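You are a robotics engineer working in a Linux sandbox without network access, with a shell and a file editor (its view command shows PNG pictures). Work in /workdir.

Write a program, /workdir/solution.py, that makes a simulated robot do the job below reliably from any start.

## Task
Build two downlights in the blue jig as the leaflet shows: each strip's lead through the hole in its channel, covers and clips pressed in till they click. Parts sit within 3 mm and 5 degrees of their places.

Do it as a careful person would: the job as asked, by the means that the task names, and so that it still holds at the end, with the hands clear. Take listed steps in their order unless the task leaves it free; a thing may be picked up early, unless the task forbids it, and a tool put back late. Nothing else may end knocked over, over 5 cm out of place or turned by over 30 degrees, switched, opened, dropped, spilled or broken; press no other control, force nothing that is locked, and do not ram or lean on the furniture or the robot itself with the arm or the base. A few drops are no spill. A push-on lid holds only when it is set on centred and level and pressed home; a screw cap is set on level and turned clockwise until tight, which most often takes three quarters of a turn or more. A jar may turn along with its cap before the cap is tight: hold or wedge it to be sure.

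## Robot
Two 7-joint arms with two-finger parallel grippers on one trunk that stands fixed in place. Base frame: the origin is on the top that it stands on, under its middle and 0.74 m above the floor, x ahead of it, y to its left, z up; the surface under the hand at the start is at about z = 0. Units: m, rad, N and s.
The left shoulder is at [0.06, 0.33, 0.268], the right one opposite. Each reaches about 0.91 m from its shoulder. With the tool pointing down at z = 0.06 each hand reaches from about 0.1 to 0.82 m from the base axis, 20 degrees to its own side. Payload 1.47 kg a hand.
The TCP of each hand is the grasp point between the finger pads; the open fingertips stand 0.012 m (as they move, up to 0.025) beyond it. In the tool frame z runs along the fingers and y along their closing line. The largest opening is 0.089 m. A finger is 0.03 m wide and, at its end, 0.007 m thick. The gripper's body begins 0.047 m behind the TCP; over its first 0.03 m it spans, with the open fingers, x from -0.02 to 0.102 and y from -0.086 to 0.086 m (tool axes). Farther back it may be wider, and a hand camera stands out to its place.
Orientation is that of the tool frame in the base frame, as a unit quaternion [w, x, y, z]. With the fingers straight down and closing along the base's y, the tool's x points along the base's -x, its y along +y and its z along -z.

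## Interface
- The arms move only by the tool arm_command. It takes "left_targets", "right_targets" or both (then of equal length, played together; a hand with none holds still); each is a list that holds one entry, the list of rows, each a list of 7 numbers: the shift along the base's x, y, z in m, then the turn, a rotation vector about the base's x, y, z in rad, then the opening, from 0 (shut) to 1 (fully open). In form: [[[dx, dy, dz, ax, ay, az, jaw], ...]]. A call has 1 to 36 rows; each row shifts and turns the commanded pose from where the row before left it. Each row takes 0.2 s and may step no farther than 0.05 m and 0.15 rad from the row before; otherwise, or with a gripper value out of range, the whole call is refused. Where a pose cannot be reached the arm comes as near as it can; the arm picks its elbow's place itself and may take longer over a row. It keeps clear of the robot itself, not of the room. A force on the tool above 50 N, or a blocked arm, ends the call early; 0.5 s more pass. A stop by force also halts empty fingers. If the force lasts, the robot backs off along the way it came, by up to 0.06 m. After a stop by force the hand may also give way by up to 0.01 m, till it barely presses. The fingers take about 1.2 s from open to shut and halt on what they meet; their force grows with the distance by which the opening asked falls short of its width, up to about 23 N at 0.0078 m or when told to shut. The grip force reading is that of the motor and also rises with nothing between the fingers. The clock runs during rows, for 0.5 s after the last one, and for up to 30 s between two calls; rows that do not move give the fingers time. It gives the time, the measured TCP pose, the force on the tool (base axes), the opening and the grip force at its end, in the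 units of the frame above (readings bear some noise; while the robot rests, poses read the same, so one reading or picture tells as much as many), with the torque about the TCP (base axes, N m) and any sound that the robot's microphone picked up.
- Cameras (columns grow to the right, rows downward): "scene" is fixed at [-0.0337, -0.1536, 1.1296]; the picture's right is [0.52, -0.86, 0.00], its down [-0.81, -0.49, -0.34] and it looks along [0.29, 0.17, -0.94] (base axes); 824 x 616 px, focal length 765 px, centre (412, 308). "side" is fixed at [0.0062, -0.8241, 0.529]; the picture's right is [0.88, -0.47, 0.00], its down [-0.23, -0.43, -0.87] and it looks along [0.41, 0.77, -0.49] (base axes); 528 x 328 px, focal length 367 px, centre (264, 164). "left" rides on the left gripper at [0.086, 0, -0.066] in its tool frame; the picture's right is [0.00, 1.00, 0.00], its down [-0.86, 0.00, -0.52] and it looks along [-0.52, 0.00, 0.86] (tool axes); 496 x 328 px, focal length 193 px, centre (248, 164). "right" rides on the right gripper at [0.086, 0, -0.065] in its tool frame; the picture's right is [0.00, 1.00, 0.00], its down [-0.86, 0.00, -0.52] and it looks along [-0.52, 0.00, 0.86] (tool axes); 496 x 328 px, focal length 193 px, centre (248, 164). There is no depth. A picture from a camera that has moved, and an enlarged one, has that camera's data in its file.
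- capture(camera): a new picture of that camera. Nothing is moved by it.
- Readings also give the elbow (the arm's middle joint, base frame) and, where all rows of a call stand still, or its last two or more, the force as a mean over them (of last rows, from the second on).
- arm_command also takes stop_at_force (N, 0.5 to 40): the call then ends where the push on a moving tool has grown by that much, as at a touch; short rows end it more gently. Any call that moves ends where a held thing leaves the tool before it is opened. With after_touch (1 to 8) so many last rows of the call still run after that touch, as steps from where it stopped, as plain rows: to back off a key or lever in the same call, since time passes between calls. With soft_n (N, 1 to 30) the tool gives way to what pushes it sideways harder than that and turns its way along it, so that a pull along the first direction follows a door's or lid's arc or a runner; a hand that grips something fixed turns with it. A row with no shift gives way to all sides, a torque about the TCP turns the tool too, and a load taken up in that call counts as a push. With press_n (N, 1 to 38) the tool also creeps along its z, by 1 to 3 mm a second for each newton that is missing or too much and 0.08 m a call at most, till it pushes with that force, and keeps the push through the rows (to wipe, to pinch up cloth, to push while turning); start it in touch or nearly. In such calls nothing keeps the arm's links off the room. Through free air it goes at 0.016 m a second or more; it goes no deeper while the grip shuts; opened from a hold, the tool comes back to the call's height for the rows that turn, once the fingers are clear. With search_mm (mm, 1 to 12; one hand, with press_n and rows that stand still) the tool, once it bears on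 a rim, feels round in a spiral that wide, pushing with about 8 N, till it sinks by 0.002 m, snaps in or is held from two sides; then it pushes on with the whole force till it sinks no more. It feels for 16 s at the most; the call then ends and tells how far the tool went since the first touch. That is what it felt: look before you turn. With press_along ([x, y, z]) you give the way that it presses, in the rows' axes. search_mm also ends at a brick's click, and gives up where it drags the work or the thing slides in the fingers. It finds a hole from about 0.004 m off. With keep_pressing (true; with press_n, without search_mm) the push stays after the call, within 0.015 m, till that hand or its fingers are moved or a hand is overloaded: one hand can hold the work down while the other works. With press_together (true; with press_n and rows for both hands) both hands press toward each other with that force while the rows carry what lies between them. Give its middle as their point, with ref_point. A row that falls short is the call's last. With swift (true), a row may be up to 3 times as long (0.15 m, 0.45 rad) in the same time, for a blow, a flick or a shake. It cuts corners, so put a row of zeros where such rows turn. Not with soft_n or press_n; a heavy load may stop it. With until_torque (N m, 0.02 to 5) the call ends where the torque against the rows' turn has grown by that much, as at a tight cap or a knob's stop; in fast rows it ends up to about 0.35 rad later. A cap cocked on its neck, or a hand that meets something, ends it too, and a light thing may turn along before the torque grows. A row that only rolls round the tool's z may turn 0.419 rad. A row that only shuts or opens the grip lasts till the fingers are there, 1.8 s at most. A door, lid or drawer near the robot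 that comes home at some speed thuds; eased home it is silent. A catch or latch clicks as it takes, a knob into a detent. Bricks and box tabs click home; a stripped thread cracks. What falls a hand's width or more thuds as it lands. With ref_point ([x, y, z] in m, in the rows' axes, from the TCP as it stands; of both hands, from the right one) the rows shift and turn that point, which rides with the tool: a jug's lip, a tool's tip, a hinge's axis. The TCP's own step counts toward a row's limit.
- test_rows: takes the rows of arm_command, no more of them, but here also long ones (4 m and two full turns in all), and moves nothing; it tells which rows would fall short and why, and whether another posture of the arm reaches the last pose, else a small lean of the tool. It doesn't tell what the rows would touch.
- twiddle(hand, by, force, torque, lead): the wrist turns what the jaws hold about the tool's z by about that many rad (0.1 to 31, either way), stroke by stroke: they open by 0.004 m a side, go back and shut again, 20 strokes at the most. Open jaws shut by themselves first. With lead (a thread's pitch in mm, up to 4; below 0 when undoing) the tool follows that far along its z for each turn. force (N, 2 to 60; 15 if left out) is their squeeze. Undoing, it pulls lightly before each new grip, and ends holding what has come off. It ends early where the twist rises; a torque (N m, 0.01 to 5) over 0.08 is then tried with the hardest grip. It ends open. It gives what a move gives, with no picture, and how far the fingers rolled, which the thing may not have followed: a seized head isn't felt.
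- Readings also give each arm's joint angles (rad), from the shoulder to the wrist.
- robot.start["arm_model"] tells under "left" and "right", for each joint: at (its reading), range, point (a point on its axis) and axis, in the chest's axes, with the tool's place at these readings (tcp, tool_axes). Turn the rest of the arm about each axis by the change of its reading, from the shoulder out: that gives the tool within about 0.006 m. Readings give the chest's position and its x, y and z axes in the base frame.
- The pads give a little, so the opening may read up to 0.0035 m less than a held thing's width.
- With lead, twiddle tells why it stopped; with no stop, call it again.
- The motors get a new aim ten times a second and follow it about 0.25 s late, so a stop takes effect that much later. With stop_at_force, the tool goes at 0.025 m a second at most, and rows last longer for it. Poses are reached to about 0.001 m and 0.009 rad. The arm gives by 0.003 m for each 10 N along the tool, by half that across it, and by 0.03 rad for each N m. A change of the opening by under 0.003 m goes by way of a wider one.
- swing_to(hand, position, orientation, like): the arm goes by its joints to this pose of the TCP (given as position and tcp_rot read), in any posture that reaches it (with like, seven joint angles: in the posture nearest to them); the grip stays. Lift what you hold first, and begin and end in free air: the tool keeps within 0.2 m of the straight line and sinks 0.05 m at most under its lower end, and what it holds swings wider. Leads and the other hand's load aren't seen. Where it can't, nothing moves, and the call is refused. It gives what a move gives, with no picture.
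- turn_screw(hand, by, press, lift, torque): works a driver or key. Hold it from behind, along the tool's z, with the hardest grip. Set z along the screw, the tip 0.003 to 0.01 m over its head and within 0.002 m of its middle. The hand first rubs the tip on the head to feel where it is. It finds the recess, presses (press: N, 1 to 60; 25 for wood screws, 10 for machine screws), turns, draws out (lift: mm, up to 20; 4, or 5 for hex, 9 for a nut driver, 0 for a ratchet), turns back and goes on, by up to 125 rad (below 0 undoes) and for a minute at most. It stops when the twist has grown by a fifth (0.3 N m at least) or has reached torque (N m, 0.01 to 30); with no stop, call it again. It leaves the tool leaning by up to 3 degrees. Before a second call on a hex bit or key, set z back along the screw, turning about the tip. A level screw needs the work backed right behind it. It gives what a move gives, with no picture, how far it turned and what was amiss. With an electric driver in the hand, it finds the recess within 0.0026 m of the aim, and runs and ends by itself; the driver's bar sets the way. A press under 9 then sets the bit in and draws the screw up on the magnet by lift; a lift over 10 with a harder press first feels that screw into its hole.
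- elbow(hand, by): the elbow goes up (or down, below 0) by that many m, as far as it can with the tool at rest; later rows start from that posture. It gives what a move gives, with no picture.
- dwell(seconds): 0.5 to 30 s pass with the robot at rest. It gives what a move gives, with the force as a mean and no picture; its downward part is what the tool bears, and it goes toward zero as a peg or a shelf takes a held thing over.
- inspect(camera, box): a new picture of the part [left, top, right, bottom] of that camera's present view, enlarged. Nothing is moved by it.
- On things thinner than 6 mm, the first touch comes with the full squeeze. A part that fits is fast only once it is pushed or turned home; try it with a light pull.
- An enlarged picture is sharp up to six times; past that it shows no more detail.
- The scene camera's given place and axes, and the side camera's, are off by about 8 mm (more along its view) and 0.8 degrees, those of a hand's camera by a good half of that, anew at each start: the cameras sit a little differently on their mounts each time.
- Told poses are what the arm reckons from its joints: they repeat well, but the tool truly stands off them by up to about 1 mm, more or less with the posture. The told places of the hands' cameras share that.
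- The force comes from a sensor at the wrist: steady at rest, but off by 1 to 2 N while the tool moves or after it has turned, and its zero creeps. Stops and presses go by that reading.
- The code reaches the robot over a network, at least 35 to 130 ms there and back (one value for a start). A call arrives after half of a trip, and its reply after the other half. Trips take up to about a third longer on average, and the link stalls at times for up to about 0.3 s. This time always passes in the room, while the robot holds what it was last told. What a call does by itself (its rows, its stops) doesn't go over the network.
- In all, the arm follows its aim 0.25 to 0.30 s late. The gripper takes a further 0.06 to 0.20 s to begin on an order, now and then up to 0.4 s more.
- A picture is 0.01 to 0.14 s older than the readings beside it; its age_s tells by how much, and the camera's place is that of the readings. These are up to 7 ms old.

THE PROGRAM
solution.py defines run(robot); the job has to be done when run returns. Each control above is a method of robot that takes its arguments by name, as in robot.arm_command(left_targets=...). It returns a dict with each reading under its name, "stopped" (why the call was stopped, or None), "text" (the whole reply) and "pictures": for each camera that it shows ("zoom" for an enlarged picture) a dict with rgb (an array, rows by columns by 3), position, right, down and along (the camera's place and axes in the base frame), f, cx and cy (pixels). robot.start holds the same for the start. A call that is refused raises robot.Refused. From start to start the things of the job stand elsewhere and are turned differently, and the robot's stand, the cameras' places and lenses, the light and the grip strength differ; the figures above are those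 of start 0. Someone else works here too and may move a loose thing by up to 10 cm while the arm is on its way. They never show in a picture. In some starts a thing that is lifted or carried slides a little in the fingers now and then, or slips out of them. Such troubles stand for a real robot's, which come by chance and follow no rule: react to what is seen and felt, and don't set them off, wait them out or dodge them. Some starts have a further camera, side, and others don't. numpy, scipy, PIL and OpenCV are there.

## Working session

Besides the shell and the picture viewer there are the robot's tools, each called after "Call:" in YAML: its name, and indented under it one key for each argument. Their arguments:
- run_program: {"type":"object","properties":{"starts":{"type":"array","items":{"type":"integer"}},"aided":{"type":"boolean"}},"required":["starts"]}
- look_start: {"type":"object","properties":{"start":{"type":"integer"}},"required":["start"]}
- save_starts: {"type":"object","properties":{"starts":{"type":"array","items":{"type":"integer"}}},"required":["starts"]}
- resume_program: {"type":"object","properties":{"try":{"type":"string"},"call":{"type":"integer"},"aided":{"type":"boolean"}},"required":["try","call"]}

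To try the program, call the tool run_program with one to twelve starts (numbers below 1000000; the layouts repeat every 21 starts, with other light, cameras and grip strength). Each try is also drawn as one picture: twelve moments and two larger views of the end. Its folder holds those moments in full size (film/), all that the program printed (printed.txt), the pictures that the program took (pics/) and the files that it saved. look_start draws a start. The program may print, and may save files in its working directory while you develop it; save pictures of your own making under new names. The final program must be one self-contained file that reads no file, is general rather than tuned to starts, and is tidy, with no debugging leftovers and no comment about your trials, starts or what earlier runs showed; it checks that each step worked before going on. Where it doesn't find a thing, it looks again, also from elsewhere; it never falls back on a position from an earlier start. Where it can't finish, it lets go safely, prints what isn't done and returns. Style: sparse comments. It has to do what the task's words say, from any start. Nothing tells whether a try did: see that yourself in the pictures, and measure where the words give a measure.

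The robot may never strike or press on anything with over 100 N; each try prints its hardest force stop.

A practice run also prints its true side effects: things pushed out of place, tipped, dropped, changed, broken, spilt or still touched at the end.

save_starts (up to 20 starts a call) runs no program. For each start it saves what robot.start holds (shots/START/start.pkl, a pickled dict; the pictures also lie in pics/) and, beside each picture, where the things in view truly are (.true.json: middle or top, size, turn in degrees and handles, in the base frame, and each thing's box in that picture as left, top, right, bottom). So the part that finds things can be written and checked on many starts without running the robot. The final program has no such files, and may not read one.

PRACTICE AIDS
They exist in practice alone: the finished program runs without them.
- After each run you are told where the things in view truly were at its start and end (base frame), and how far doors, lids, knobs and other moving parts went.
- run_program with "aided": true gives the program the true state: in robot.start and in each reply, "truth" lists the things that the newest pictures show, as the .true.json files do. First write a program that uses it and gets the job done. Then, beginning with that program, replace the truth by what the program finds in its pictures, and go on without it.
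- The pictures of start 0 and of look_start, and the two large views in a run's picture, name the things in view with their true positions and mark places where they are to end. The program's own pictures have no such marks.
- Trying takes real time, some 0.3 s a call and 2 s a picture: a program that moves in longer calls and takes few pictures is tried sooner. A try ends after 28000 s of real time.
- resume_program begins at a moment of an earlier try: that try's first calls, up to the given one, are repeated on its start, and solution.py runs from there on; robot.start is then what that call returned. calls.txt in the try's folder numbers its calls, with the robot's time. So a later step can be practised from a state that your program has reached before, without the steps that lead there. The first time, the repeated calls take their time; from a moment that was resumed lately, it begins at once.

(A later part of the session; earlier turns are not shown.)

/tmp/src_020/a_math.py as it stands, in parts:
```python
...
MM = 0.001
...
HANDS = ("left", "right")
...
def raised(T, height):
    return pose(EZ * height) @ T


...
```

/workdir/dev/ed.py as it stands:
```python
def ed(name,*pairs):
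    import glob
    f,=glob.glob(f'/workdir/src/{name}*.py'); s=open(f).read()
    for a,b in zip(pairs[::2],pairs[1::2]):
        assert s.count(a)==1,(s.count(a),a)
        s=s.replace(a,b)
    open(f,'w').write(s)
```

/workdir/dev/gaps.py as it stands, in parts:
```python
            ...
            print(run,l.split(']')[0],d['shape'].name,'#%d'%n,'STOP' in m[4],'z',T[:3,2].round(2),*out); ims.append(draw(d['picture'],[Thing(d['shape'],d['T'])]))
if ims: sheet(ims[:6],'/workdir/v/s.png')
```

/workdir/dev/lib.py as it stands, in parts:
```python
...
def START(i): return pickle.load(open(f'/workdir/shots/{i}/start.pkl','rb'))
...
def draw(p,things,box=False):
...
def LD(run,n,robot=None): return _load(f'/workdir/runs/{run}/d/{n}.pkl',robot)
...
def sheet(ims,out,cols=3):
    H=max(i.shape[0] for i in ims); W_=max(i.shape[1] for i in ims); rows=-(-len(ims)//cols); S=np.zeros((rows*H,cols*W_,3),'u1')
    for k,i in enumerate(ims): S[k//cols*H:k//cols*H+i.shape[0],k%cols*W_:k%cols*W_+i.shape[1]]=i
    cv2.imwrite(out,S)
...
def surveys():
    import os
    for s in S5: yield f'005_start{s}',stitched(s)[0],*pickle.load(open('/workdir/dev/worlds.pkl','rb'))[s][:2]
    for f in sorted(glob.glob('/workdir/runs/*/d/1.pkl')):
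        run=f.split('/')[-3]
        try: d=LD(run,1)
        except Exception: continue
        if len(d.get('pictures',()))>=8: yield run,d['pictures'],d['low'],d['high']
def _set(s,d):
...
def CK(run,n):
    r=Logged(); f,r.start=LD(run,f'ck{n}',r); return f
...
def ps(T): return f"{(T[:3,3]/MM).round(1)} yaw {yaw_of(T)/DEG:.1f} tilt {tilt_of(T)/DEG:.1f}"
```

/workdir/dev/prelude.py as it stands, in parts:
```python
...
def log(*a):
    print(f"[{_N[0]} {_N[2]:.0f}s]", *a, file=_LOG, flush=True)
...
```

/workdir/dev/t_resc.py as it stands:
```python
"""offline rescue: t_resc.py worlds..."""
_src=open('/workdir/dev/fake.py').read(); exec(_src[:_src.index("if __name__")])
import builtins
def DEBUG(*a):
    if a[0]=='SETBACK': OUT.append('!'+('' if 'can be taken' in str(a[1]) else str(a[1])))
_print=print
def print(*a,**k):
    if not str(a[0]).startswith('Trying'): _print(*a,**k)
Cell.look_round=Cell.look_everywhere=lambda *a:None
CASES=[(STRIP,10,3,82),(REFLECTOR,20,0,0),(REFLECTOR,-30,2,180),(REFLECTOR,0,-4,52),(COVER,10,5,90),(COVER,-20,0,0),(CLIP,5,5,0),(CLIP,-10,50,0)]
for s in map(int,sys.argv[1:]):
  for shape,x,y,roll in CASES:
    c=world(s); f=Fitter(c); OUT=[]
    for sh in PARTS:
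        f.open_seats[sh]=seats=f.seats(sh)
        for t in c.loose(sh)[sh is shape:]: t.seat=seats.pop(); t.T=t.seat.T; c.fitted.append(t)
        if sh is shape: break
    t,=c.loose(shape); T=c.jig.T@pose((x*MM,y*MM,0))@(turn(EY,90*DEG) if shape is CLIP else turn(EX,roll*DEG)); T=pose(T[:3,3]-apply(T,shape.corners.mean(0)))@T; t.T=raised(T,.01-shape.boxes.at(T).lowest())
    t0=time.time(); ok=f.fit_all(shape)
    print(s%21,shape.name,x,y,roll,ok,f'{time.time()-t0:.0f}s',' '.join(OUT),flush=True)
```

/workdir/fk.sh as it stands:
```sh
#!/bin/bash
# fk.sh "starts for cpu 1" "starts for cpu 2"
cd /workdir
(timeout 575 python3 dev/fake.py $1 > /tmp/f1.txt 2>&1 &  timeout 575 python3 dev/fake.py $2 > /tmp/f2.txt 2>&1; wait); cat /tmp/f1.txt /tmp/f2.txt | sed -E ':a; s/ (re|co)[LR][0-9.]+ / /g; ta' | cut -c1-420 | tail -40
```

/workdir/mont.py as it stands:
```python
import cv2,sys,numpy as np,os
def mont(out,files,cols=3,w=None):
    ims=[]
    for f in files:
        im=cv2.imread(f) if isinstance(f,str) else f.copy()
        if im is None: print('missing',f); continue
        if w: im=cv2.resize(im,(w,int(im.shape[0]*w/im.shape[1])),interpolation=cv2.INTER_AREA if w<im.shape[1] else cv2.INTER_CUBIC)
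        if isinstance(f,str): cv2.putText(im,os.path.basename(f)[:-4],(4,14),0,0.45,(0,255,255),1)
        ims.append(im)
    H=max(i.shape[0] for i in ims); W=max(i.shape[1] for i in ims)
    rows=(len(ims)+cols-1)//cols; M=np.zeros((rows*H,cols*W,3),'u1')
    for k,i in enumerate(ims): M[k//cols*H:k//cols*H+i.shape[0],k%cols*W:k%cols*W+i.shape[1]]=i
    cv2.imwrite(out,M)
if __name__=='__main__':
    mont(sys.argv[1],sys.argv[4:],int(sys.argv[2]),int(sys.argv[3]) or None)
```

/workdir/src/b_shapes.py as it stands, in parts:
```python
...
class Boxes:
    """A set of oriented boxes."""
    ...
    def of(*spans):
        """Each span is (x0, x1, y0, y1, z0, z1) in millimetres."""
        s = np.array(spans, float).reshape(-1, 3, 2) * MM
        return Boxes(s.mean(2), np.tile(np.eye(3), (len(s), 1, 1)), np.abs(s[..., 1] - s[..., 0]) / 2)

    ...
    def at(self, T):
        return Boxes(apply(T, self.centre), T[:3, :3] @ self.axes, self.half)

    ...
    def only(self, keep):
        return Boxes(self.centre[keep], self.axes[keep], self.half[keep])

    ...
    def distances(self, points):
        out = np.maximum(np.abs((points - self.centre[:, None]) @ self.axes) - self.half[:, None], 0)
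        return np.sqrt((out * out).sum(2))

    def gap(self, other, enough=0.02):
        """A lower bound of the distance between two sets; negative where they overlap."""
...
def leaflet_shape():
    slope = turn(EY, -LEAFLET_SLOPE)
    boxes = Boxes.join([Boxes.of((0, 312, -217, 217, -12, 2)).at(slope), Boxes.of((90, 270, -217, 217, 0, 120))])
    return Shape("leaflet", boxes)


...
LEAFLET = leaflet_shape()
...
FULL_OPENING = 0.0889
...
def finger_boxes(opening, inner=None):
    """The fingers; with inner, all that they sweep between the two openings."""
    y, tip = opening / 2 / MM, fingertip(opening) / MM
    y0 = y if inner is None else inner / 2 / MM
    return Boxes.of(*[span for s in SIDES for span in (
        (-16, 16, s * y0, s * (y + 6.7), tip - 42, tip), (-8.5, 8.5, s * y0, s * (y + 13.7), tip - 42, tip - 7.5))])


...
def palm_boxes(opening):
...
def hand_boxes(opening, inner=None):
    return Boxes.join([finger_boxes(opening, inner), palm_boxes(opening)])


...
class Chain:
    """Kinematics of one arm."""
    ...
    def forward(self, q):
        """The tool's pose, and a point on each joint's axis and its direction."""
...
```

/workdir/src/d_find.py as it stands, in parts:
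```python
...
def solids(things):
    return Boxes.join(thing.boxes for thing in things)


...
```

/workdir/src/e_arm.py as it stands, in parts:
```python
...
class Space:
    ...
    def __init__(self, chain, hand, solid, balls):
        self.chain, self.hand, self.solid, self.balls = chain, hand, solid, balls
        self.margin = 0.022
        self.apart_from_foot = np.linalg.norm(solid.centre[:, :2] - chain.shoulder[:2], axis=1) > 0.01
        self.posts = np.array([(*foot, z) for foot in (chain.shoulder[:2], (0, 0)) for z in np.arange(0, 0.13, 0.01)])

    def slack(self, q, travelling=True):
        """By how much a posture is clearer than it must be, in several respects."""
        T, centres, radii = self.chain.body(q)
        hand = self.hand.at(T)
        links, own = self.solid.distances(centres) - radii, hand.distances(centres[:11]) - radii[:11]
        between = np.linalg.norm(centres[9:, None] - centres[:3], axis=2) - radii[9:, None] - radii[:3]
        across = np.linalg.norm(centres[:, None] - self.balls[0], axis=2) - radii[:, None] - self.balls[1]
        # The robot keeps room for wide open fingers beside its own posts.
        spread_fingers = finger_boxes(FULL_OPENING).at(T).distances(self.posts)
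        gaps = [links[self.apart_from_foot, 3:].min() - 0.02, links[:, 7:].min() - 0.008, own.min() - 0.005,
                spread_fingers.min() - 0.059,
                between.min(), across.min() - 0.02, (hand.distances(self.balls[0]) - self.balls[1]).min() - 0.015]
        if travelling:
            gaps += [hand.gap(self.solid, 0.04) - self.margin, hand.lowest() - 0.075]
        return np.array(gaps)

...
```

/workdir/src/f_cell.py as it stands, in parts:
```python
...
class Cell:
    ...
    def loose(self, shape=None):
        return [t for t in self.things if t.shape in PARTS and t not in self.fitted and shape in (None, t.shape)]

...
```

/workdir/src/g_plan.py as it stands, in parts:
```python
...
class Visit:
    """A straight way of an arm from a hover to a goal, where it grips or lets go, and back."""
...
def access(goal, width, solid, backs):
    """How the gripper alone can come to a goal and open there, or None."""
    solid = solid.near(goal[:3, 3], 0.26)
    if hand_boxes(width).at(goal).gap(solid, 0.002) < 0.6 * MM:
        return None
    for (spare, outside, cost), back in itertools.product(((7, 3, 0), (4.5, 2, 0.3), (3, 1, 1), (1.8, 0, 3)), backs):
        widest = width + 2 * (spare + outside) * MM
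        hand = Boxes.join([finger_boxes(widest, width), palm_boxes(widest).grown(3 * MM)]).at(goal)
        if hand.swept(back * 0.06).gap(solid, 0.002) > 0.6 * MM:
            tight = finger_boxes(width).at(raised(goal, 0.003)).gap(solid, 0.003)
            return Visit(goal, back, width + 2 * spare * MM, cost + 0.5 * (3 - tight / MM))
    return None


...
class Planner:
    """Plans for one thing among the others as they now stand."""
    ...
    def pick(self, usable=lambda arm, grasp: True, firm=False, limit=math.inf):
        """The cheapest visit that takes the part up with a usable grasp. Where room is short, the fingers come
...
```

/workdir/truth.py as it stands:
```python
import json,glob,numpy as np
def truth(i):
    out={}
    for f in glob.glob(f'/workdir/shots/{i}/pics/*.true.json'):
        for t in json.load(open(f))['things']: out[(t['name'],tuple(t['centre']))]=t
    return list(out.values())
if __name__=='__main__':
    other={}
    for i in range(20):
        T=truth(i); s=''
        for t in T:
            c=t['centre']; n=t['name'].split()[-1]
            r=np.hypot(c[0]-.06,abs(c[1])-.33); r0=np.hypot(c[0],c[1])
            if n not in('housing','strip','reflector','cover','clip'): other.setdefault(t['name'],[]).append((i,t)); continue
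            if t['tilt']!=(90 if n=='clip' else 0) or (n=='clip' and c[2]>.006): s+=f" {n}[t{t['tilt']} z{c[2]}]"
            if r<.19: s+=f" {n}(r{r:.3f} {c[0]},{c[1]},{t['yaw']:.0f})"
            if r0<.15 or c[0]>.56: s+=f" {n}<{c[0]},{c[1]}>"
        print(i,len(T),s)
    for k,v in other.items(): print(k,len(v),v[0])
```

```bash
cd /workdir && cat > /tmp/t2.py <<'E'
exec(open('/workdir/dev/lib.py').read())
import re
ch={h[0]:Chain(START(0),h) for h in HANDS}
out=[]
for r in sorted(glob.glob('/workdir/runs/01[2-9]*')+glob.glob('/workdir/runs/020*')):
    try: L=open(r+'/log.txt').read().splitlines()
    except: continue
    q={}
    for i,l in enumerate(L):
        m=re.search(r'(?:arm_c|swing) (\w) .*\[([^\[]*?)\] F.*',l)
        if not m: continue
        mq=re.search(r'q=(\S+)',l)
        if mq: q[m[1]]=np.array(mq[1].split(','),float)
        if m[1] not in q: continue
        T=ch[m[1]].forward(q[m[1]])[0]; T[:3,3]=np.array(m[2].split(),float)*MM
        F=finger_boxes(FULL_OPENING).at(T)
        d=[F.distances(np.array([(*foot,z) for z in np.arange(0,.13,.01)])).min()/MM for foot in (ch[m[1]].shoulder[:2],(0,0))]
        bad=i+1<len(L) and 'SETBACK' in L[i+1]
        if min(d)<62: out.append((r[-11:],l.split(']')[0],m[1],round(d[0]),round(d[1]),L[i+1][-40:] if bad else ''))
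for o in out[:60]: print(*o)
E
python3 /tmp/t2.py | tail -60
```

```text
017_start80 [778 1160s r 326 53 
017_start80 [779 1162s r 326 54 
020_start96 [522 671s r 55 389 the fingers did not get to the reflector
020_start96 [549 707s r 59 390 
020_start96 [551 710s r 54 386 the fingers did not get to the reflector
020_start96 [604 785s r 60 391 
020_start96 [606 789s r 53 385 the fingers did not get to the reflector
020_start96 [634 827s r 56 391 
020_start96 [636 828s r 54 389 the fingers did not get to the reflector
020_start96 [665 874s r 56 389 the fingers did not get to the reflector
020_start96 [696 921s r 56 389 the fingers did not get to the reflector
020_start96 [722 962s r 60 390 
020_start96 [724 965s r 58 389 the fingers did not get to the reflector
020_start96 [749 1003s r 61 387 
020_start96 [751 1007s r 62 387 the fingers did not get to the reflector
```

```bash
cd /workdir && cat > /tmp/t3.py <<'E'
exec(open('/workdir/dev/ed.py').read())
ed('e_',"self.posts = np.array([(*foot, z) for foot in (chain.shoulder[:2], (0, 0)) for z in np.arange(0, 0.13, 0.01)])","self.foot_axis = np.array([(*chain.shoulder[:2], z) for z in np.arange(0, 0.13, 0.01)])",
"beside its own posts.","beside the arm's own foot.","distances(self.posts)","distances(self.foot_axis)")
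exec(open('/workdir/dev/lib.py').read())
import re
L=open('/workdir/runs/020_start96/log.txt').read().splitlines()
for l in L[-16:]: print(l[:220])
d=LD('020_start96',1); P=d['pictures']; lf=[t for t in d['things'] if t.shape is LEAFLET]; print(ps(lf[0].T))
ims=[cv2.resize(draw(P[i],lf),None,fx=.75,fy=.75,interpolation=cv2.INTER_AREA) for i in (3,4,5,6)]
sheet(ims,'/workdir/v/s.png',2)
E
python3 /tmp/t3.py | tail -30
```

```text
    ~~~~^^^^^^^
  File "solution.py", line 2354, in run
    fitter.build()
    ~~~~~~~~~~~~^^
  File "solution.py", line 2337, in build
    if not self.fit_all(shape):
           ~~~~~~~~~~~~^^^^^^^
  File "solution.py", line 2326, in fit_all
    DEBUG("SETBACK", setback)
    ~~~~~^^^^^^^^^^^^^^^^^^^^
  File "solution.py", line 2420, in DEBUG
    if _N[3] >= MAX_SETBACKS: raise RuntimeError("enough setbacks")
                              ^^^^^^^^^^^^^^^^^^^^^^^^^^^^^^^^^^^^^
RuntimeError: enough setbacks

[1135 1586s] END real 2221 cpu 188
[544. -90.   0.] yaw 0.0 tilt 0.0
```

View /workdir/v/s.png

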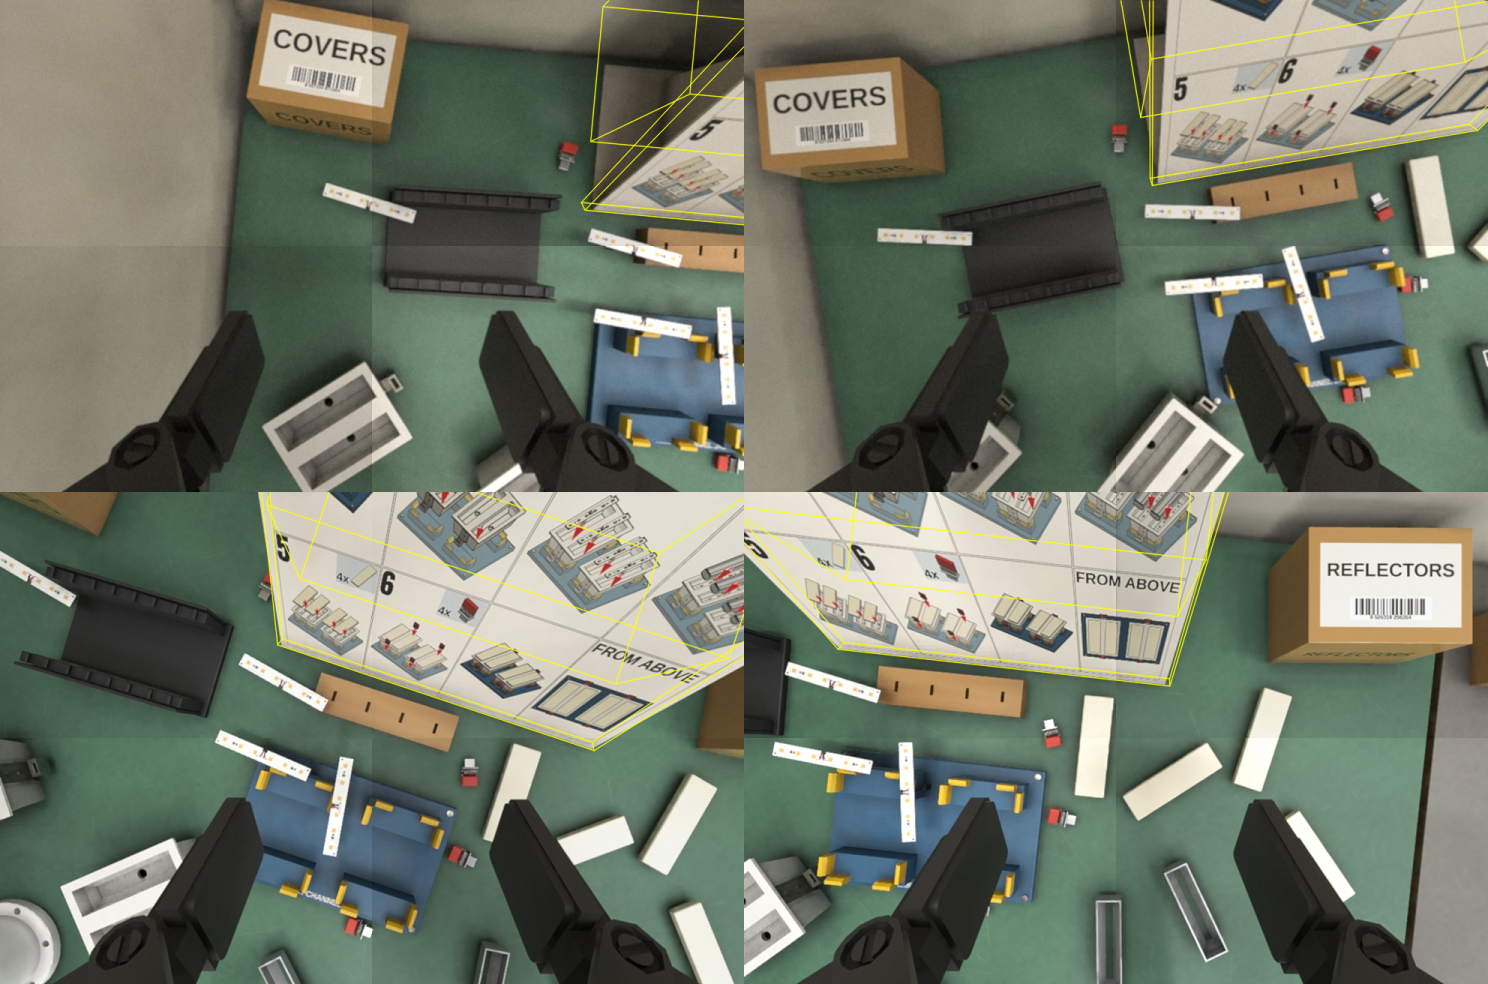

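```bash
cd /workdir && grep -E "^\[11(2[0-9]|3[0-9]) " runs/020_start96/log.txt | cut -c1-260; ls runs/020_start96 runs/020_start96/film; grep -E "^ *113[0-3]" runs/020_start96/calls.txt | cut -c1-400
```

```text
[1120 1540s]   . arm_c r {'rows': '1 [0. 0. 0.] jaw 34.0'} [435.9 -94.3  71.4] F [0.2 0.3 0.1] w 34.4  
[1121 1541s]   . arm_c r {'stop_at_force': 8, 'rows': '4 [-0.1  0.4 19.9] jaw 34.0'} [435.5 -93.4  92.2] F [-0.1  0.  -0.8] w 34.4  
[1122 1543s]   . arm_c r {'rows': '5 [-0.7 -1.6 55.7] jaw 34.0'} [435.2 -95.1 147.4] F [-0.2  0.   0.1] w 34.4  q=0.41,0.45,0.02,1.69,0.23,1.57,0.35
[1123 1543s] placed #210 clip bel 0.97 sup 0.90 n 94 d=[-0.4  0.   0. ] r=[ 0.  -0.   0.3] [412.9 -94.   55.6] yaw 1.1 tilt 0.1
[1123 1543s] PLAN clip [609.6 159.7   4.5] yaw 8.6 tilt 90.0 left cost 5.3 width 35 open 46 tooltilt 0 at [-21.4  12.    0. ]
[1124 1564s]   . swing r  [ 270.7 -541.4  360.2] F [ 0.   0.  -0.5] w 34.4  q=-0.76,-0.60,-0.02,2.20,-0.01,1.54,0.01
[1126 1568s]   . swing l  [611.4 170.3 141.2] F [-0.1 -0.2 -0.5] w 88.4  q=0.27,0.43,0.01,1.72,-0.01,0.99,1.80
[1128 1571s]   . arm_c l {'rows': '1 [0. 0. 0.] jaw 46.0'} [610.5 171.8 140.9] F [ 0.2  0.  -0.5] w 46.4  
[1129 1571s] take #211 clip bel 0.98 sup 0.93 n 103 d=[0. 0. 0.] r=[-0.  -0.   0.3] [609.6 159.8   4.5] yaw -41.8 tilt 90.0
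[1130 1576s]   . arm_c l {'stop_at_force': 8, 'rows': '22 [  0.1  -0.1 -95.5] jaw 46.0'} [610.4 171.5  45.1] F [-1.1  0.4  0.9] w 46.4  q=0.28,0.57,0.01,1.81,-0.00,0.75,1.80
[1131 1576s] take #212 clip bel 0.96 sup 0.95 n 255 d=[-0.2  0.2 -0. ] r=[-0.   0.   0.2] [609.4 160.    4.5] yaw -155.9 tilt 90.0
[1132 1577s]   . arm_c l {'stop_at_force': 3.5, 'rows': '7 [ -0.    0.4 -19.2] jaw 46.0'} [610.9 172.   43.5] F [0.2 0.1 0. ] w 46.4 STOP row 3 ( the force on the tool changed by as much as  
[1132 1577s] SETBACK the fingers did not get to the clip
[1133 1582s]   . arm_c l {'stop_at_force': 16, 'rows': '22 [ 0.1 -1.5 97.4] jaw 46.0'} [610.5 170.1 141.7] F [ 0.1 -0.2 -0.2] w 46.4  q=0.28,0.43,0.00,1.72,0.00,1.00,1.80
[1134 1585s]   . swing l  [330.9 456.3 360. ] F [ 0.1  0.  -0.1] w 46.4  q=-0.43,-0.60,-0.00,2.20,-0.00,1.54,0.01
[1135 1586s] Traceback (most recent call last):
[1135 1586s] END real 2221 cpu 188
runs/020_start96:
calls.txt
d
film
film.png
log.txt
pics
printed.txt
solution.py

runs/020_start96/film:
00_0s.png
01_57s.png
02_93s.png
03_171s.png
04_238s.png
05_386s.png
06_535s.png
07_771s.png
08_909s.png
09_1123s.png
10_1316s.png
11_1586s.png
1130 1575.9 s arm_command
1131 1575.9 s inspect
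1132 1577.2 s arm_command
1133 1582.1 s arm_command
```

```bash
cd /workdir && cat > /tmp/t3.py <<'E'
exec(open('/workdir/dev/ed.py').read())
ed('b_',"Boxes.of((0, 312, -217, 217, -12, 2)).at(slope), Boxes.of((90, 270, -217, 217, 0, 120))","Boxes.of((0, 312, -217, 217, -12, 2), (60, 318, -225, 225, -16, 8)).at(slope),\n                        Boxes.of((90, 270, -217, 217, 0, 120))")
exec(open('/workdir/dev/lib.py').read())
f=CK('020_start96',1123); c=f.cell
for t in c.loose():
    v=Planner(c,t).pick(); print(t.shape.name,ps(t.T),v and (v.cost,v.arm.name,v.grasp.width,v.goal[:3,2],v.goal[:3,0]))
    if v: print(hand_boxes(v.opening).at(v.goal).gap(solids(x for x in c.things if x.shape is LEAFLET)))
E
python3 /tmp/t3.py | tail -30; ./fk.sh "33 38" "37 21" | cut -c1-420
```

```text
clip [609.6 159.7   4.5] yaw 8.6 tilt 90.0 (5.604390477104481, 'left', 0.035, array([-0.024 , -0.4219, -0.9063]), array([ 0.0514,  0.9048, -0.4226]))
0.0027218819159757768
12 77 s 72 stR0.1>aside stR0.1>aside clR3.2w35>aside hoL0.5 hoL0.6 stL0.0 stR0.0 stR0.1 stL0.1 reR5.5w31>aside clR0.4 clR1.0w20>aside clR0.4 clL1.2w20>aside clR0.4 clL7.1w35>aside clL1.9w20 clR1.4
17 84 s 72 clR5.3w20>aside clR1.5w20>aside hoR0.1 hoL1.3 stL0.0 stL0.0 stL0.1 stR2.6w2 stL0.6 clL0.4 clR1.2w20>aside clR0.4 clR1.9w20>aside clR0.5 clR6.3>aside clL1.7w20 clR0.9
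16 53 s 80 stL2.3w2 stR2.1>aside clR5.8w35>aside clR1.0w20>aside hoL0.0 hoL0.6 stR0.0 stL0.1 stL1.1 stL1.2 clL0.3 clL0.4 clR1.1w20>aside clL0.6 clR1.9w20 clL1.5
Trying again: no strip can be taken.
0 11 s 30 stR0.0>aside stL5.1>aside clR1.6>aside clL2.0w20>aside hoL0.1 hoL0.5 stL0.0 stR0.1 stL0.2 no strip can be taken
```

```bash
cd /workdir && cat > /tmp/t3.py <<'E'
exec(open('/workdir/dev/ed.py').read())
ed('b_',"Boxes.of((0, 312, -217, 217, -12, 2), (60, 318, -225, 225, -16, 8)).at(slope),\n                        Boxes.of((90, 270, -217, 217, 0, 120))","Boxes.of((0, 312, -217, 217, -12, 2)).at(slope), Boxes.of((90, 270, -217, 217, 0, 120))")
ed('g_',"""            tight = finger_boxes(width).at(raised(goal, 0.003)).gap(solid, 0.003)
            return Visit(goal, back, width + 2 * spare * MM, cost + 0.5 * (3 - tight / MM))""",
"""            by_fingers = finger_boxes(width).at(raised(goal, 0.003)).gap(solid, 0.003) / MM
            by_body = palm_boxes(width).only([1]).at(goal).gap(solid, 0.012) / MM
            return Visit(goal, back, width + 2 * spare * MM, cost + 0.5 * (3 - by_fingers) + 0.25 * (12 - by_body))""")
exec(open('/workdir/dev/lib.py').read())
f=CK('020_start96',1123); c=f.cell
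for t in c.loose():
    v=Planner(c,t).pick(); print(t.shape.name,ps(t.T),v and (v.cost,v.arm.name,v.grasp.width,v.goal[:3,2],v.goal[:3,0]))
    if v: print(hand_boxes(v.opening).at(v.goal).gap(solids(x for x in c.things if x.shape is LEAFLET)))
E
python3 /tmp/t3.py | tail -30; ./fk.sh "33 30" "37 21" | cut -c1-420; timeout 300 python3 dev/t_resc.py 21 2>&1 | tail -8 | cut -c1-300
```

```text
clip [609.6 159.7   4.5] yaw 8.6 tilt 90.0 (6.7923660276729745, 'left', 0.035, array([ 0.035 , -0.4212, -0.9063]), array([-0.075 ,  0.9032, -0.4226]))
0.002905841044274521
12 81 s 71 stR0.1>aside stR0.1>aside clR3.2w35>aside hoL0.5 hoL0.6 stL0.0 stR0.0 stR0.1 stL0.1 reR5.5w31>aside clR0.4 clR1.0w20>aside clR0.6 clL1.2w20>aside clR0.3 clL7.5w35>aside clL1.9w20 clR1.4
9 126 s 85 stL0.0>aside clL1.8w20>aside hoL0.1 hoL0.5 stL0.0 stL0.1 stL0.9 stL3.7w2 stR0.9 clR0.4 clL1.1w20>aside clL0.4 clL1.6>aside clR1.8w20 clL1.4 clL2.0w20>aside clR1.8w20 clL0.2
16 55 s 79 stL2.3w2 stR2.1>aside clR5.8w35>aside clR1.0w20>aside hoL0.0 hoL0.6 stR0.0 stL0.1 stL1.1 stL1.2 clL0.3 clL0.4 clR1.1w20>aside clL0.5 clR1.9w20 clL1.5
0 113 s 92 stR0.0>aside stL5.1>aside clR1.6>aside clL2.0w20>aside hoL0.1 hoL0.5 stL0.0 stR0.0 stL0.2 stL3.1w15>aside stL0.0 coR3.8w37>aside clR0.4 clL1.1w20>aside clR0.5 clR1.8w20 clL1.4 clL7.2w35>aside clR1.8w20 clL0.3
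0 strip 10 3 82 True 13s ! ! ! hoL0.1>aside clR1.6>aside clL2.0w20>aside hoL0.1>aside stR2.3w2 stL0.6>aside hoL0.3 hoL0.1 stL0.1
0 reflector 20 0 0 True 11s ! ! ! hoL0.1>aside hoL0.1>aside reL0.8>aside clR1.6>aside clL2.0w20>aside hoL0.3 hoL0.0 reL0.0
0 reflector -30 2 180 True 11s ! ! ! hoL0.1>aside hoL0.1>aside clR1.6>aside reR2.9w31 reL1.3>aside clL2.0w20>aside hoL0.3 hoL0.0 reL0.0
0 reflector 0 -4 52 True 14s ! ! ! hoL0.1>aside clR1.6>aside clL2.0w20>aside hoL0.1>aside reL5.0w32>aside hoL0.3 hoL0.1 reL0.2
0 cover 10 5 90 True 11s ! ! ! hoL0.1>aside clR1.6>aside clL2.0w20>aside hoL0.1>aside coL2.1w14>aside hoL0.3 hoL0.0 coR0.0
0 cover -20 0 0 True 10s ! ! ! hoL0.1>aside hoL0.1>aside coL0.8>aside clR1.6>aside clR2.0w20>aside hoL0.2 hoL0.0 coL0.0
0 clip 5 5 0 True 33s ! ! ! hoL0.1>aside clR5.0w35>aside hoL0.0 clL1.7w20 clR0.7
0 clip -10 50 0 True 39s ! ! ! hoL0.1>aside clR2.9w20>aside hoL0.0 clR1.8w20 clL0.7
```

```bash
cd /workdir && cat src/a_math.py src/c_vision.py
```

```text
"""Builds two twin-channel downlights in the jig: housings, strips, reflectors, covers, clips."""
import contextlib
import copy
import functools
import itertools
import math

import cv2
import numpy as np

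cv2.setNumThreads(1)

MM = 0.001
DEG = math.pi / 180
HANDS = ("left", "right")
EX, EY, EZ = np.eye(3)


# ---------------------------------------------------------------- poses

def norm(v):
    return math.sqrt(float(np.dot(v, v)))


def unit(v):
    return np.asarray(v, float) / norm(v)


def rot(vector):
    return cv2.Rodrigues(np.asarray(vector, float))[0]


def rotvec(matrix):
    v = 0.5 * np.array([matrix[2, 1] - matrix[1, 2], matrix[0, 2] - matrix[2, 0], matrix[1, 0] - matrix[0, 1]])
    sin, cos = norm(v), (np.trace(matrix) - 1) / 2
    if sin > 1e-4:
        return v * math.atan2(sin, cos) / sin
    return v if cos > 0 else cv2.Rodrigues(np.ascontiguousarray(matrix))[0].ravel()


def pose(position=(0, 0, 0), rotation=None):
    T = np.eye(4)
    T[:3, 3] = position
    if rotation is not None:
        T[:3, :3] = rotation
    return T


def turn(axis, angle):
    return pose(rotation=rot(axis * angle))


def aligning(a, b):
    """The least rotation that takes one direction to another."""
    axis = cross(a, b) + 1e-9
    return rot(unit(axis) * math.atan2(norm(axis), a @ b))


def flat(x, y, z, yaw):
    return pose((x, y, z), rot(EZ * yaw))


def inv(T):
    return pose(-T[:3, :3].T @ T[:3, 3], T[:3, :3].T)


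def apply(T, points):
    return np.asarray(points) @ T[:3, :3].T + T[:3, 3]


def raised(T, height):
    return pose(EZ * height) @ T


def yaw_of(T):
    return math.atan2(T[1, 0], T[0, 0])


def tilt_of(T):
    return math.acos(np.clip(T[2, 2], -1, 1))


def apart(A, B):
    return norm(A[:3, 3] - B[:3, 3]), norm(rotvec(A[:3, :3] @ B[:3, :3].T))


def from_quaternion(q):
    v = np.array(q[1:], float)
    return rot(v / max(norm(v), 1e-12) * 2 * math.atan2(norm(v), q[0]))


def to_quaternion(matrix):
    v = rotvec(matrix)
    angle = max(norm(v), 1e-12)
    return [math.cos(angle / 2), *(v / angle * math.sin(angle / 2)).tolist()]


def wrap(angle):
    return (angle + math.pi) % (2 * math.pi) - math.pi


def cross(a, b):
    return a[..., [1, 2, 0]] * b[..., [2, 0, 1]] - a[..., [2, 0, 1]] * b[..., [1, 2, 0]]


HALF_TURN = turn(EZ, math.pi)
TWINS = pose(), HALF_TURN
FINGERS_DOWN = turn(EY, math.pi)


# ---------------------------------------------------------------- pictures and outline fitting

class Picture:
    """One picture with its camera's pose, the gripper's solids that stand in its way, and enlarged details."""

    def __init__(self, shot, correction, screen):
        self.rgb = np.ascontiguousarray(shot["rgb"], np.uint8)
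        self.f, self.middle = shot["f"], np.array([shot["cx"], shot["cy"]]) - 0.5
        self.size = np.array(self.rgb.shape[1::-1])
        self.told, self.correction = camera_pose(shot), correction
        self.screen, self.details = screen, []

    @property
    def T(self):
        return self.told @ self.correction

    @property
    def eye(self):
        return self.T[:3, 3]

    def local(self, points):
        return (points - self.eye) @ self.T[:3, :3]

    def project(self, points):
        c = self.local(points)
        return c[..., :2] * (self.f / np.maximum(c[..., 2:], 0.005)) + self.middle

    def frames(self, uv, border=2):
        return ((uv >= border) & (uv < self.size - 1 - border)).all(-1)

    def shows(self, points, *others):
        points = np.reshape(points, (-1, 3))
        return self.frames(self.project(points)) & ~Boxes.join([self.screen, *others]).hide(self.eye, points)

    def rays(self, uv):
        d = (np.asarray(uv) - self.middle) / self.f @ self.T[:3, :2].T + self.T[:3, 2]
        return d / np.linalg.norm(d, axis=-1, keepdims=True)

    def ground(self, uv, height=0.0):
        rays = self.rays(uv)
        return self.eye + rays * (height - self.eye[2]) / np.minimum(rays[..., 2:], -0.01)

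    def around(self, points, border):
        """The part of the picture round some points, smoothed."""
        uv = self.project(points)
        low = np.clip(uv.min(0) - border, 0, self.size - 8).astype(int)
        high = np.clip(uv.max(0) + border, low + 8, self.size).astype(int)
        part = copy.copy(self)
        part.rgb = cv2.GaussianBlur(self.rgb[low[1]:high[1], low[0]:high[0]].astype(np.float32), (0, 0), 0.7)
        part.middle, part.size = self.middle - low, high - low
        return part


def camera_pose(shot):
    u, _, v = np.linalg.svd(np.array([shot["right"], shot["down"], shot["along"]]).T)
    return pose(shot["position"], u @ v)


def sample(image, uv):
    uv = np.asarray(uv, np.float32)
    return cv2.remap(image, uv[..., 0], uv[..., 1], cv2.INTER_LINEAR, borderMode=cv2.BORDER_REPLICATE)


def outline_points(shape, T, picture, screen):
    """Visible points along a shape's outlines; their outward normals in the picture, outline and vote."""
    ends, owner = [], []
    for index, (corners, _, sides) in enumerate(shape.outlines):
        world = apply(T, corners)
        if (sides @ (unit(picture.eye - world[0]) @ T[:3, :3]) < 0.03).any():
            continue
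        hull = cv2.convexHull(picture.project(world).astype(np.float32), returnPoints=False).ravel().tolist()
        ends.append(world[[hull, hull[1:] + hull[:1]]])
        owner += [index] * len(hull)
    if not ends:
        return np.empty((0, 3)), np.empty((0, 2)), np.empty(0, int), np.empty(0)
    a, b = np.concatenate(ends, 1)
    run = picture.project(b) - picture.project(a)
    length = np.linalg.norm(run, axis=1) + 1e-9
    count = np.minimum(length / 6 + 0.65, 40).astype(int)
    edge = np.repeat(np.arange(len(a)), count)
    share = (np.arange(len(edge)) - (np.cumsum(count) - count)[edge] + 0.5) / count[edge]
    points = a[edge] + share[:, None] * (b - a)[edge]
    keep = picture.frames(picture.project(points), 3)
    keep[keep] = ~Boxes.join([screen, shape.core.at(T)]).hide(picture.eye, points[keep])
    edge = edge[keep]
    votes = np.maximum(count[edge], 5) ** -0.5
    return points[keep], (run[:, ::-1] * [1, -1] / length[:, None])[edge], np.array(owner)[edge], votes


def nearest_edges(image, uv, normals, colours, reach):
    """Offset along each normal to the best edge within reach pixels, and that edge's contrast."""
    step = 0.5 if reach < 6 else 1.0
    lag = int(1 / step)
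    count = int(reach / step) + 1 + lag
    offsets = np.arange(-count, count + 1) * step
    line = uv[:, None] + offsets[:, None] * normals[:, None]
    aside = 1.2 * normals[:, None, ::-1] * [1, -1]
    profile = (sample(image, line + aside) + sample(image, line - aside)) / 2
    drop = profile[:, :-2 * lag] - profile[:, 2 * lag:]
    contrast = (drop @ colours[:, :, None])[..., 0]
    any_colour = ~colours.any(1)
    contrast[any_colour] = np.abs(drop[any_colour] @ BRIGHT) + 2 * np.abs(drop[any_colour] @ RED)
    offsets = offsets[lag + 1:-lag - 1]
    before, here, after = contrast[:, :-2], contrast[:, 1:-1], contrast[:, 2:]
    peaks = np.maximum(here, 0) * ((here >= before) & (here > after))
    best = np.arange(len(uv)), np.argmax(peaks * np.exp(-0.7 * (offsets / reach) ** 2), 1)
    shift = 0.5 * (before - after)[best] / np.minimum((before - 2 * here + after)[best], -1e-3)
    return offsets[best[1]] + step * np.clip(shift, -1, 1), peaks[best]


class Fit:
    """A fitted pose; support is the share of the visible outline that lies on an edge."""

    def __init__(self, T, firmness, points):
        def share(chosen, least):
            return sum(hit * vote for hit, vote, _ in chosen) / sum((vote for _, vote, _ in chosen), 1e-9) * min(
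                len(chosen) / least, 1)

        self.T, self.firmness, self.count, self.support = T, firmness, len(points), share(points, 25)
        self.belief = min(self.support + 0.2, (self.support + 2 * share([p for p in points if p[2]], 10)) / 3)


def spread(shift, angle):
    """Standard deviations of a pose along and about three axes, from millimetres and degrees."""
    return np.concatenate([np.ones(3) * shift * MM, np.ones(3) * angle * DEG])


LOOSE = spread(20, 20)
STANDING = spread((20, 20, 0.02), (0.02, 0.02, 20))
WOBBLE = 0.003


def fit_pose(shape, guess, pictures, doubt=LOOSE, reach=0.005, others=Boxes.of(), slack=0.0, axes=np.eye(3),
             wobble=1e-6):
    """Moves a guessed pose till the shape's outlines lie on the pictures' edges. Each picture's aim may be off
    by about the angle wobble."""
    colours = np.array([colour for _, colour, _ in shape.outlines], np.float32)
    views = []
    corners = apply(guess, shape.corners)
    for picture in pictures:
        if picture.frames(picture.project(corners)).any():
            scale = picture.f / max(picture.local(guess[:3, 3])[2], 0.03)
            screen = Boxes.join([picture.screen, others]).before(picture.eye, guess[:3, 3], shape.radius + reach)
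            views.append((picture.around(corners, 12 + 2.5 * reach * scale), screen, scale))
    T, glare, shifts = guess.copy(), 0.2, np.zeros((len(views), 2))
    stiffness = np.concatenate([doubt, [0.15], np.repeat([wobble * view[0].f for view in views], 2)]) ** -2
    judged = []
    for shrink in (1, 0.7, 0.45, 0.25, 0.12, 0, 0):
        off = np.array([T[:3, 3] - guess[:3, 3], rotvec(T[:3, :3] @ guess[:3, :3].T)]) @ axes
        H, g = np.diag(stiffness), -stiffness * np.array([*off.flat, glare - 0.2, *shifts.flat])
        judged = []
        for (picture, screen, scale), which in zip(views, np.eye(len(views))):
            points, normals, owner, votes = outline_points(shape, T, picture, screen)
            if not len(points):
                continue
            pixels = max(reach * shrink * scale, 2.5 + slack * scale)
            miss, contrast = nearest_edges(picture.rgb, picture.project(points), normals, colours[owner], pixels)
            c = picture.local(points)
            across = np.column_stack([normals, -(normals * c[:, :2]).sum(1) / c[:, 2]]) * (picture.f / c[:, 2:])
            across = across @ picture.T[:3, :3].T @ axes
            J = np.column_stack([across, cross((points - T[:3, 3]) @ axes, across), colours[owner].sum(1),
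                                 np.kron(which, normals)])
            miss = miss - glare * J[:, 6]
            trust = np.clip((contrast - 2) / 10, 0, 1)
            step = np.zeros(len(stiffness))
            for _ in range(3):
                weight = trust / (1 + ((miss - J @ step) / (0.3 * pixels)) ** 2) ** 2
                own = (J.T * weight) @ J
                step = np.linalg.solve(own + np.diag(stiffness + 0.05 * np.diag(own)), (J.T * weight) @ miss)
            H += own
            g += (J.T * weight) @ miss
            hits = (contrast > 5) & (np.abs(miss) < 1 + slack * scale)
            judged += zip(hits.tolist(), votes.tolist(), (owner < shape.main).tolist())
        step = np.linalg.solve(H, g)
        T, glare = pose(T[:3, 3] + axes @ step[:3], rot(axes @ step[3:6]) @ T[:3, :3]), glare + step[6]
        for view, shift, change in zip(views, shifts, step[7:].reshape(-1, 2)):
            shift += change
            view[0].middle += change
    return Fit(T, H[:6, :6], judged)


def doubled(x, y):
    return np.stack([x * x - y * y, 2 * x * y], -1)


def normals_of(lines):
    run = lines[:, -1:] - lines[:, :1] + 1e-9
    return run[..., ::-1] * [1, -1] / np.linalg.norm(run, axis=-1, keepdims=True)


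class NewEdges:
    """A picture's edges, as vectors at twice their angle; those of the known solids are dimmed."""

    def __init__(self, picture, known):
        self.picture = picture
        lines = cv2.createLineSegmentDetector().detect(picture.rgb[..., 0].copy())[0]
        self.segments = np.reshape([] if lines is None else lines, (-1, 2, 2))
        smooth = cv2.GaussianBlur(picture.rgb.astype(np.float32), (0, 0), 1.0)
        gx, gy = (cv2.Sobel(smooth, cv2.CV_32F, *order, scale=1 / 8) for order in ((1, 0), (0, 1)))
        self.field = doubled(gx, gy).sum(2) / ((gx * gx + gy * gy).sum(2) + 20)[..., None]
        pairs = [(i, i + bit) for bit in (1, 2, 4) for i in range(8) if not i & bit]
        a, b = known.corners().reshape(-1, 8, 3)[:, pairs].reshape(-1, 2, 3).transpose(1, 0, 2)
        count = (np.linalg.norm(b - a, axis=1) / 0.008 + 1).astype(int)
        step = np.repeat((b - a) / count[:, None], count, 0)
        points = np.repeat(a, count, 0) + step * np.concatenate([np.arange(n) + 0.5 for n in count])[:, None]
        seen = picture.frames(picture.project(points))
        seen[seen] = ~known.grown(-0.7 * MM).hide(picture.eye, points[seen])
        if seen.any():
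            uv = picture.project(points[seen, None] + np.linspace(-0.6, 0.6, 31)[:, None] * step[seen, None])
            normals = normals_of(uv)
            uv = np.hstack([uv + aside * normals for aside in np.arange(-3.5, 4, 0.7)]).round()
            u, v = uv[picture.frames(uv, 0) & (self.at(uv, normals) > 0)].astype(int).T
            self.field[v, u] *= 0.2

    def at(self, uv, normals):
        found = sample(self.field, uv)
        agreement = (found * doubled(normals[..., 0], normals[..., 1])).sum(-1)
        return np.maximum(4 * agreement - 3 * np.hypot(found[..., 0], found[..., 1]), 0)

    def along(self, lines):
        uv = self.picture.project(lines)
        return self.at(uv, normals_of(uv)) * self.picture.frames(uv)


class Plan:
    """A grid over the bench, on which pictures are laid out as seen from straight above."""

    def __init__(self, low, high, cell):
        self.low, self.cell = np.array(low[:2], float), cell
        self.size = tuple(np.maximum(np.ceil((np.array(high[:2]) - self.low) / cell), 1).astype(int).tolist())

    def view(self, picture, height=0.0, image=None):
        steps = np.array([EX * self.cell, EY * self.cell, [*self.low, height] - picture.eye])
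        lens = np.array([[picture.f, 0, picture.middle[0]], [0, picture.f, picture.middle[1]], [0, 0, 1]])
        return cv2.warpPerspective(picture.rgb if image is None else image, lens @ (steps @ picture.T[:3, :3]).T,
                                   self.size, flags=cv2.INTER_LINEAR | cv2.WARP_INVERSE_MAP)

    def place(self, cells):
        return self.low + np.asarray(cells) * self.cell

    def cells(self, points):
        return (np.asarray(points)[..., :2] - self.low) / self.cell

    def rectangle(self, contour):
        """Middle, length, width and direction of the least rectangle round a contour."""
        middle, (a, b), angle = cv2.minAreaRect(contour)
        if a < b:
            a, b, angle = b, a, angle + 90
        return self.place(middle), a * self.cell, b * self.cell, angle * DEG


def tidy_mask(mask, close=0, drop=0):
    mask = mask.astype(np.uint8)
    for operation, size in ((cv2.MORPH_CLOSE, close), (cv2.MORPH_OPEN, drop)):
        if size:
            mask = cv2.morphologyEx(mask, operation, cv2.getStructuringElement(cv2.MORPH_ELLIPSE, (size, size)))
    return mask


def blobs(mask):
    return sorted(cv2.findContours(mask, cv2.RETR_EXTERNAL, cv2.CHAIN_APPROX_SIMPLE)[0], key=cv2.contourArea)[::-1]
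```

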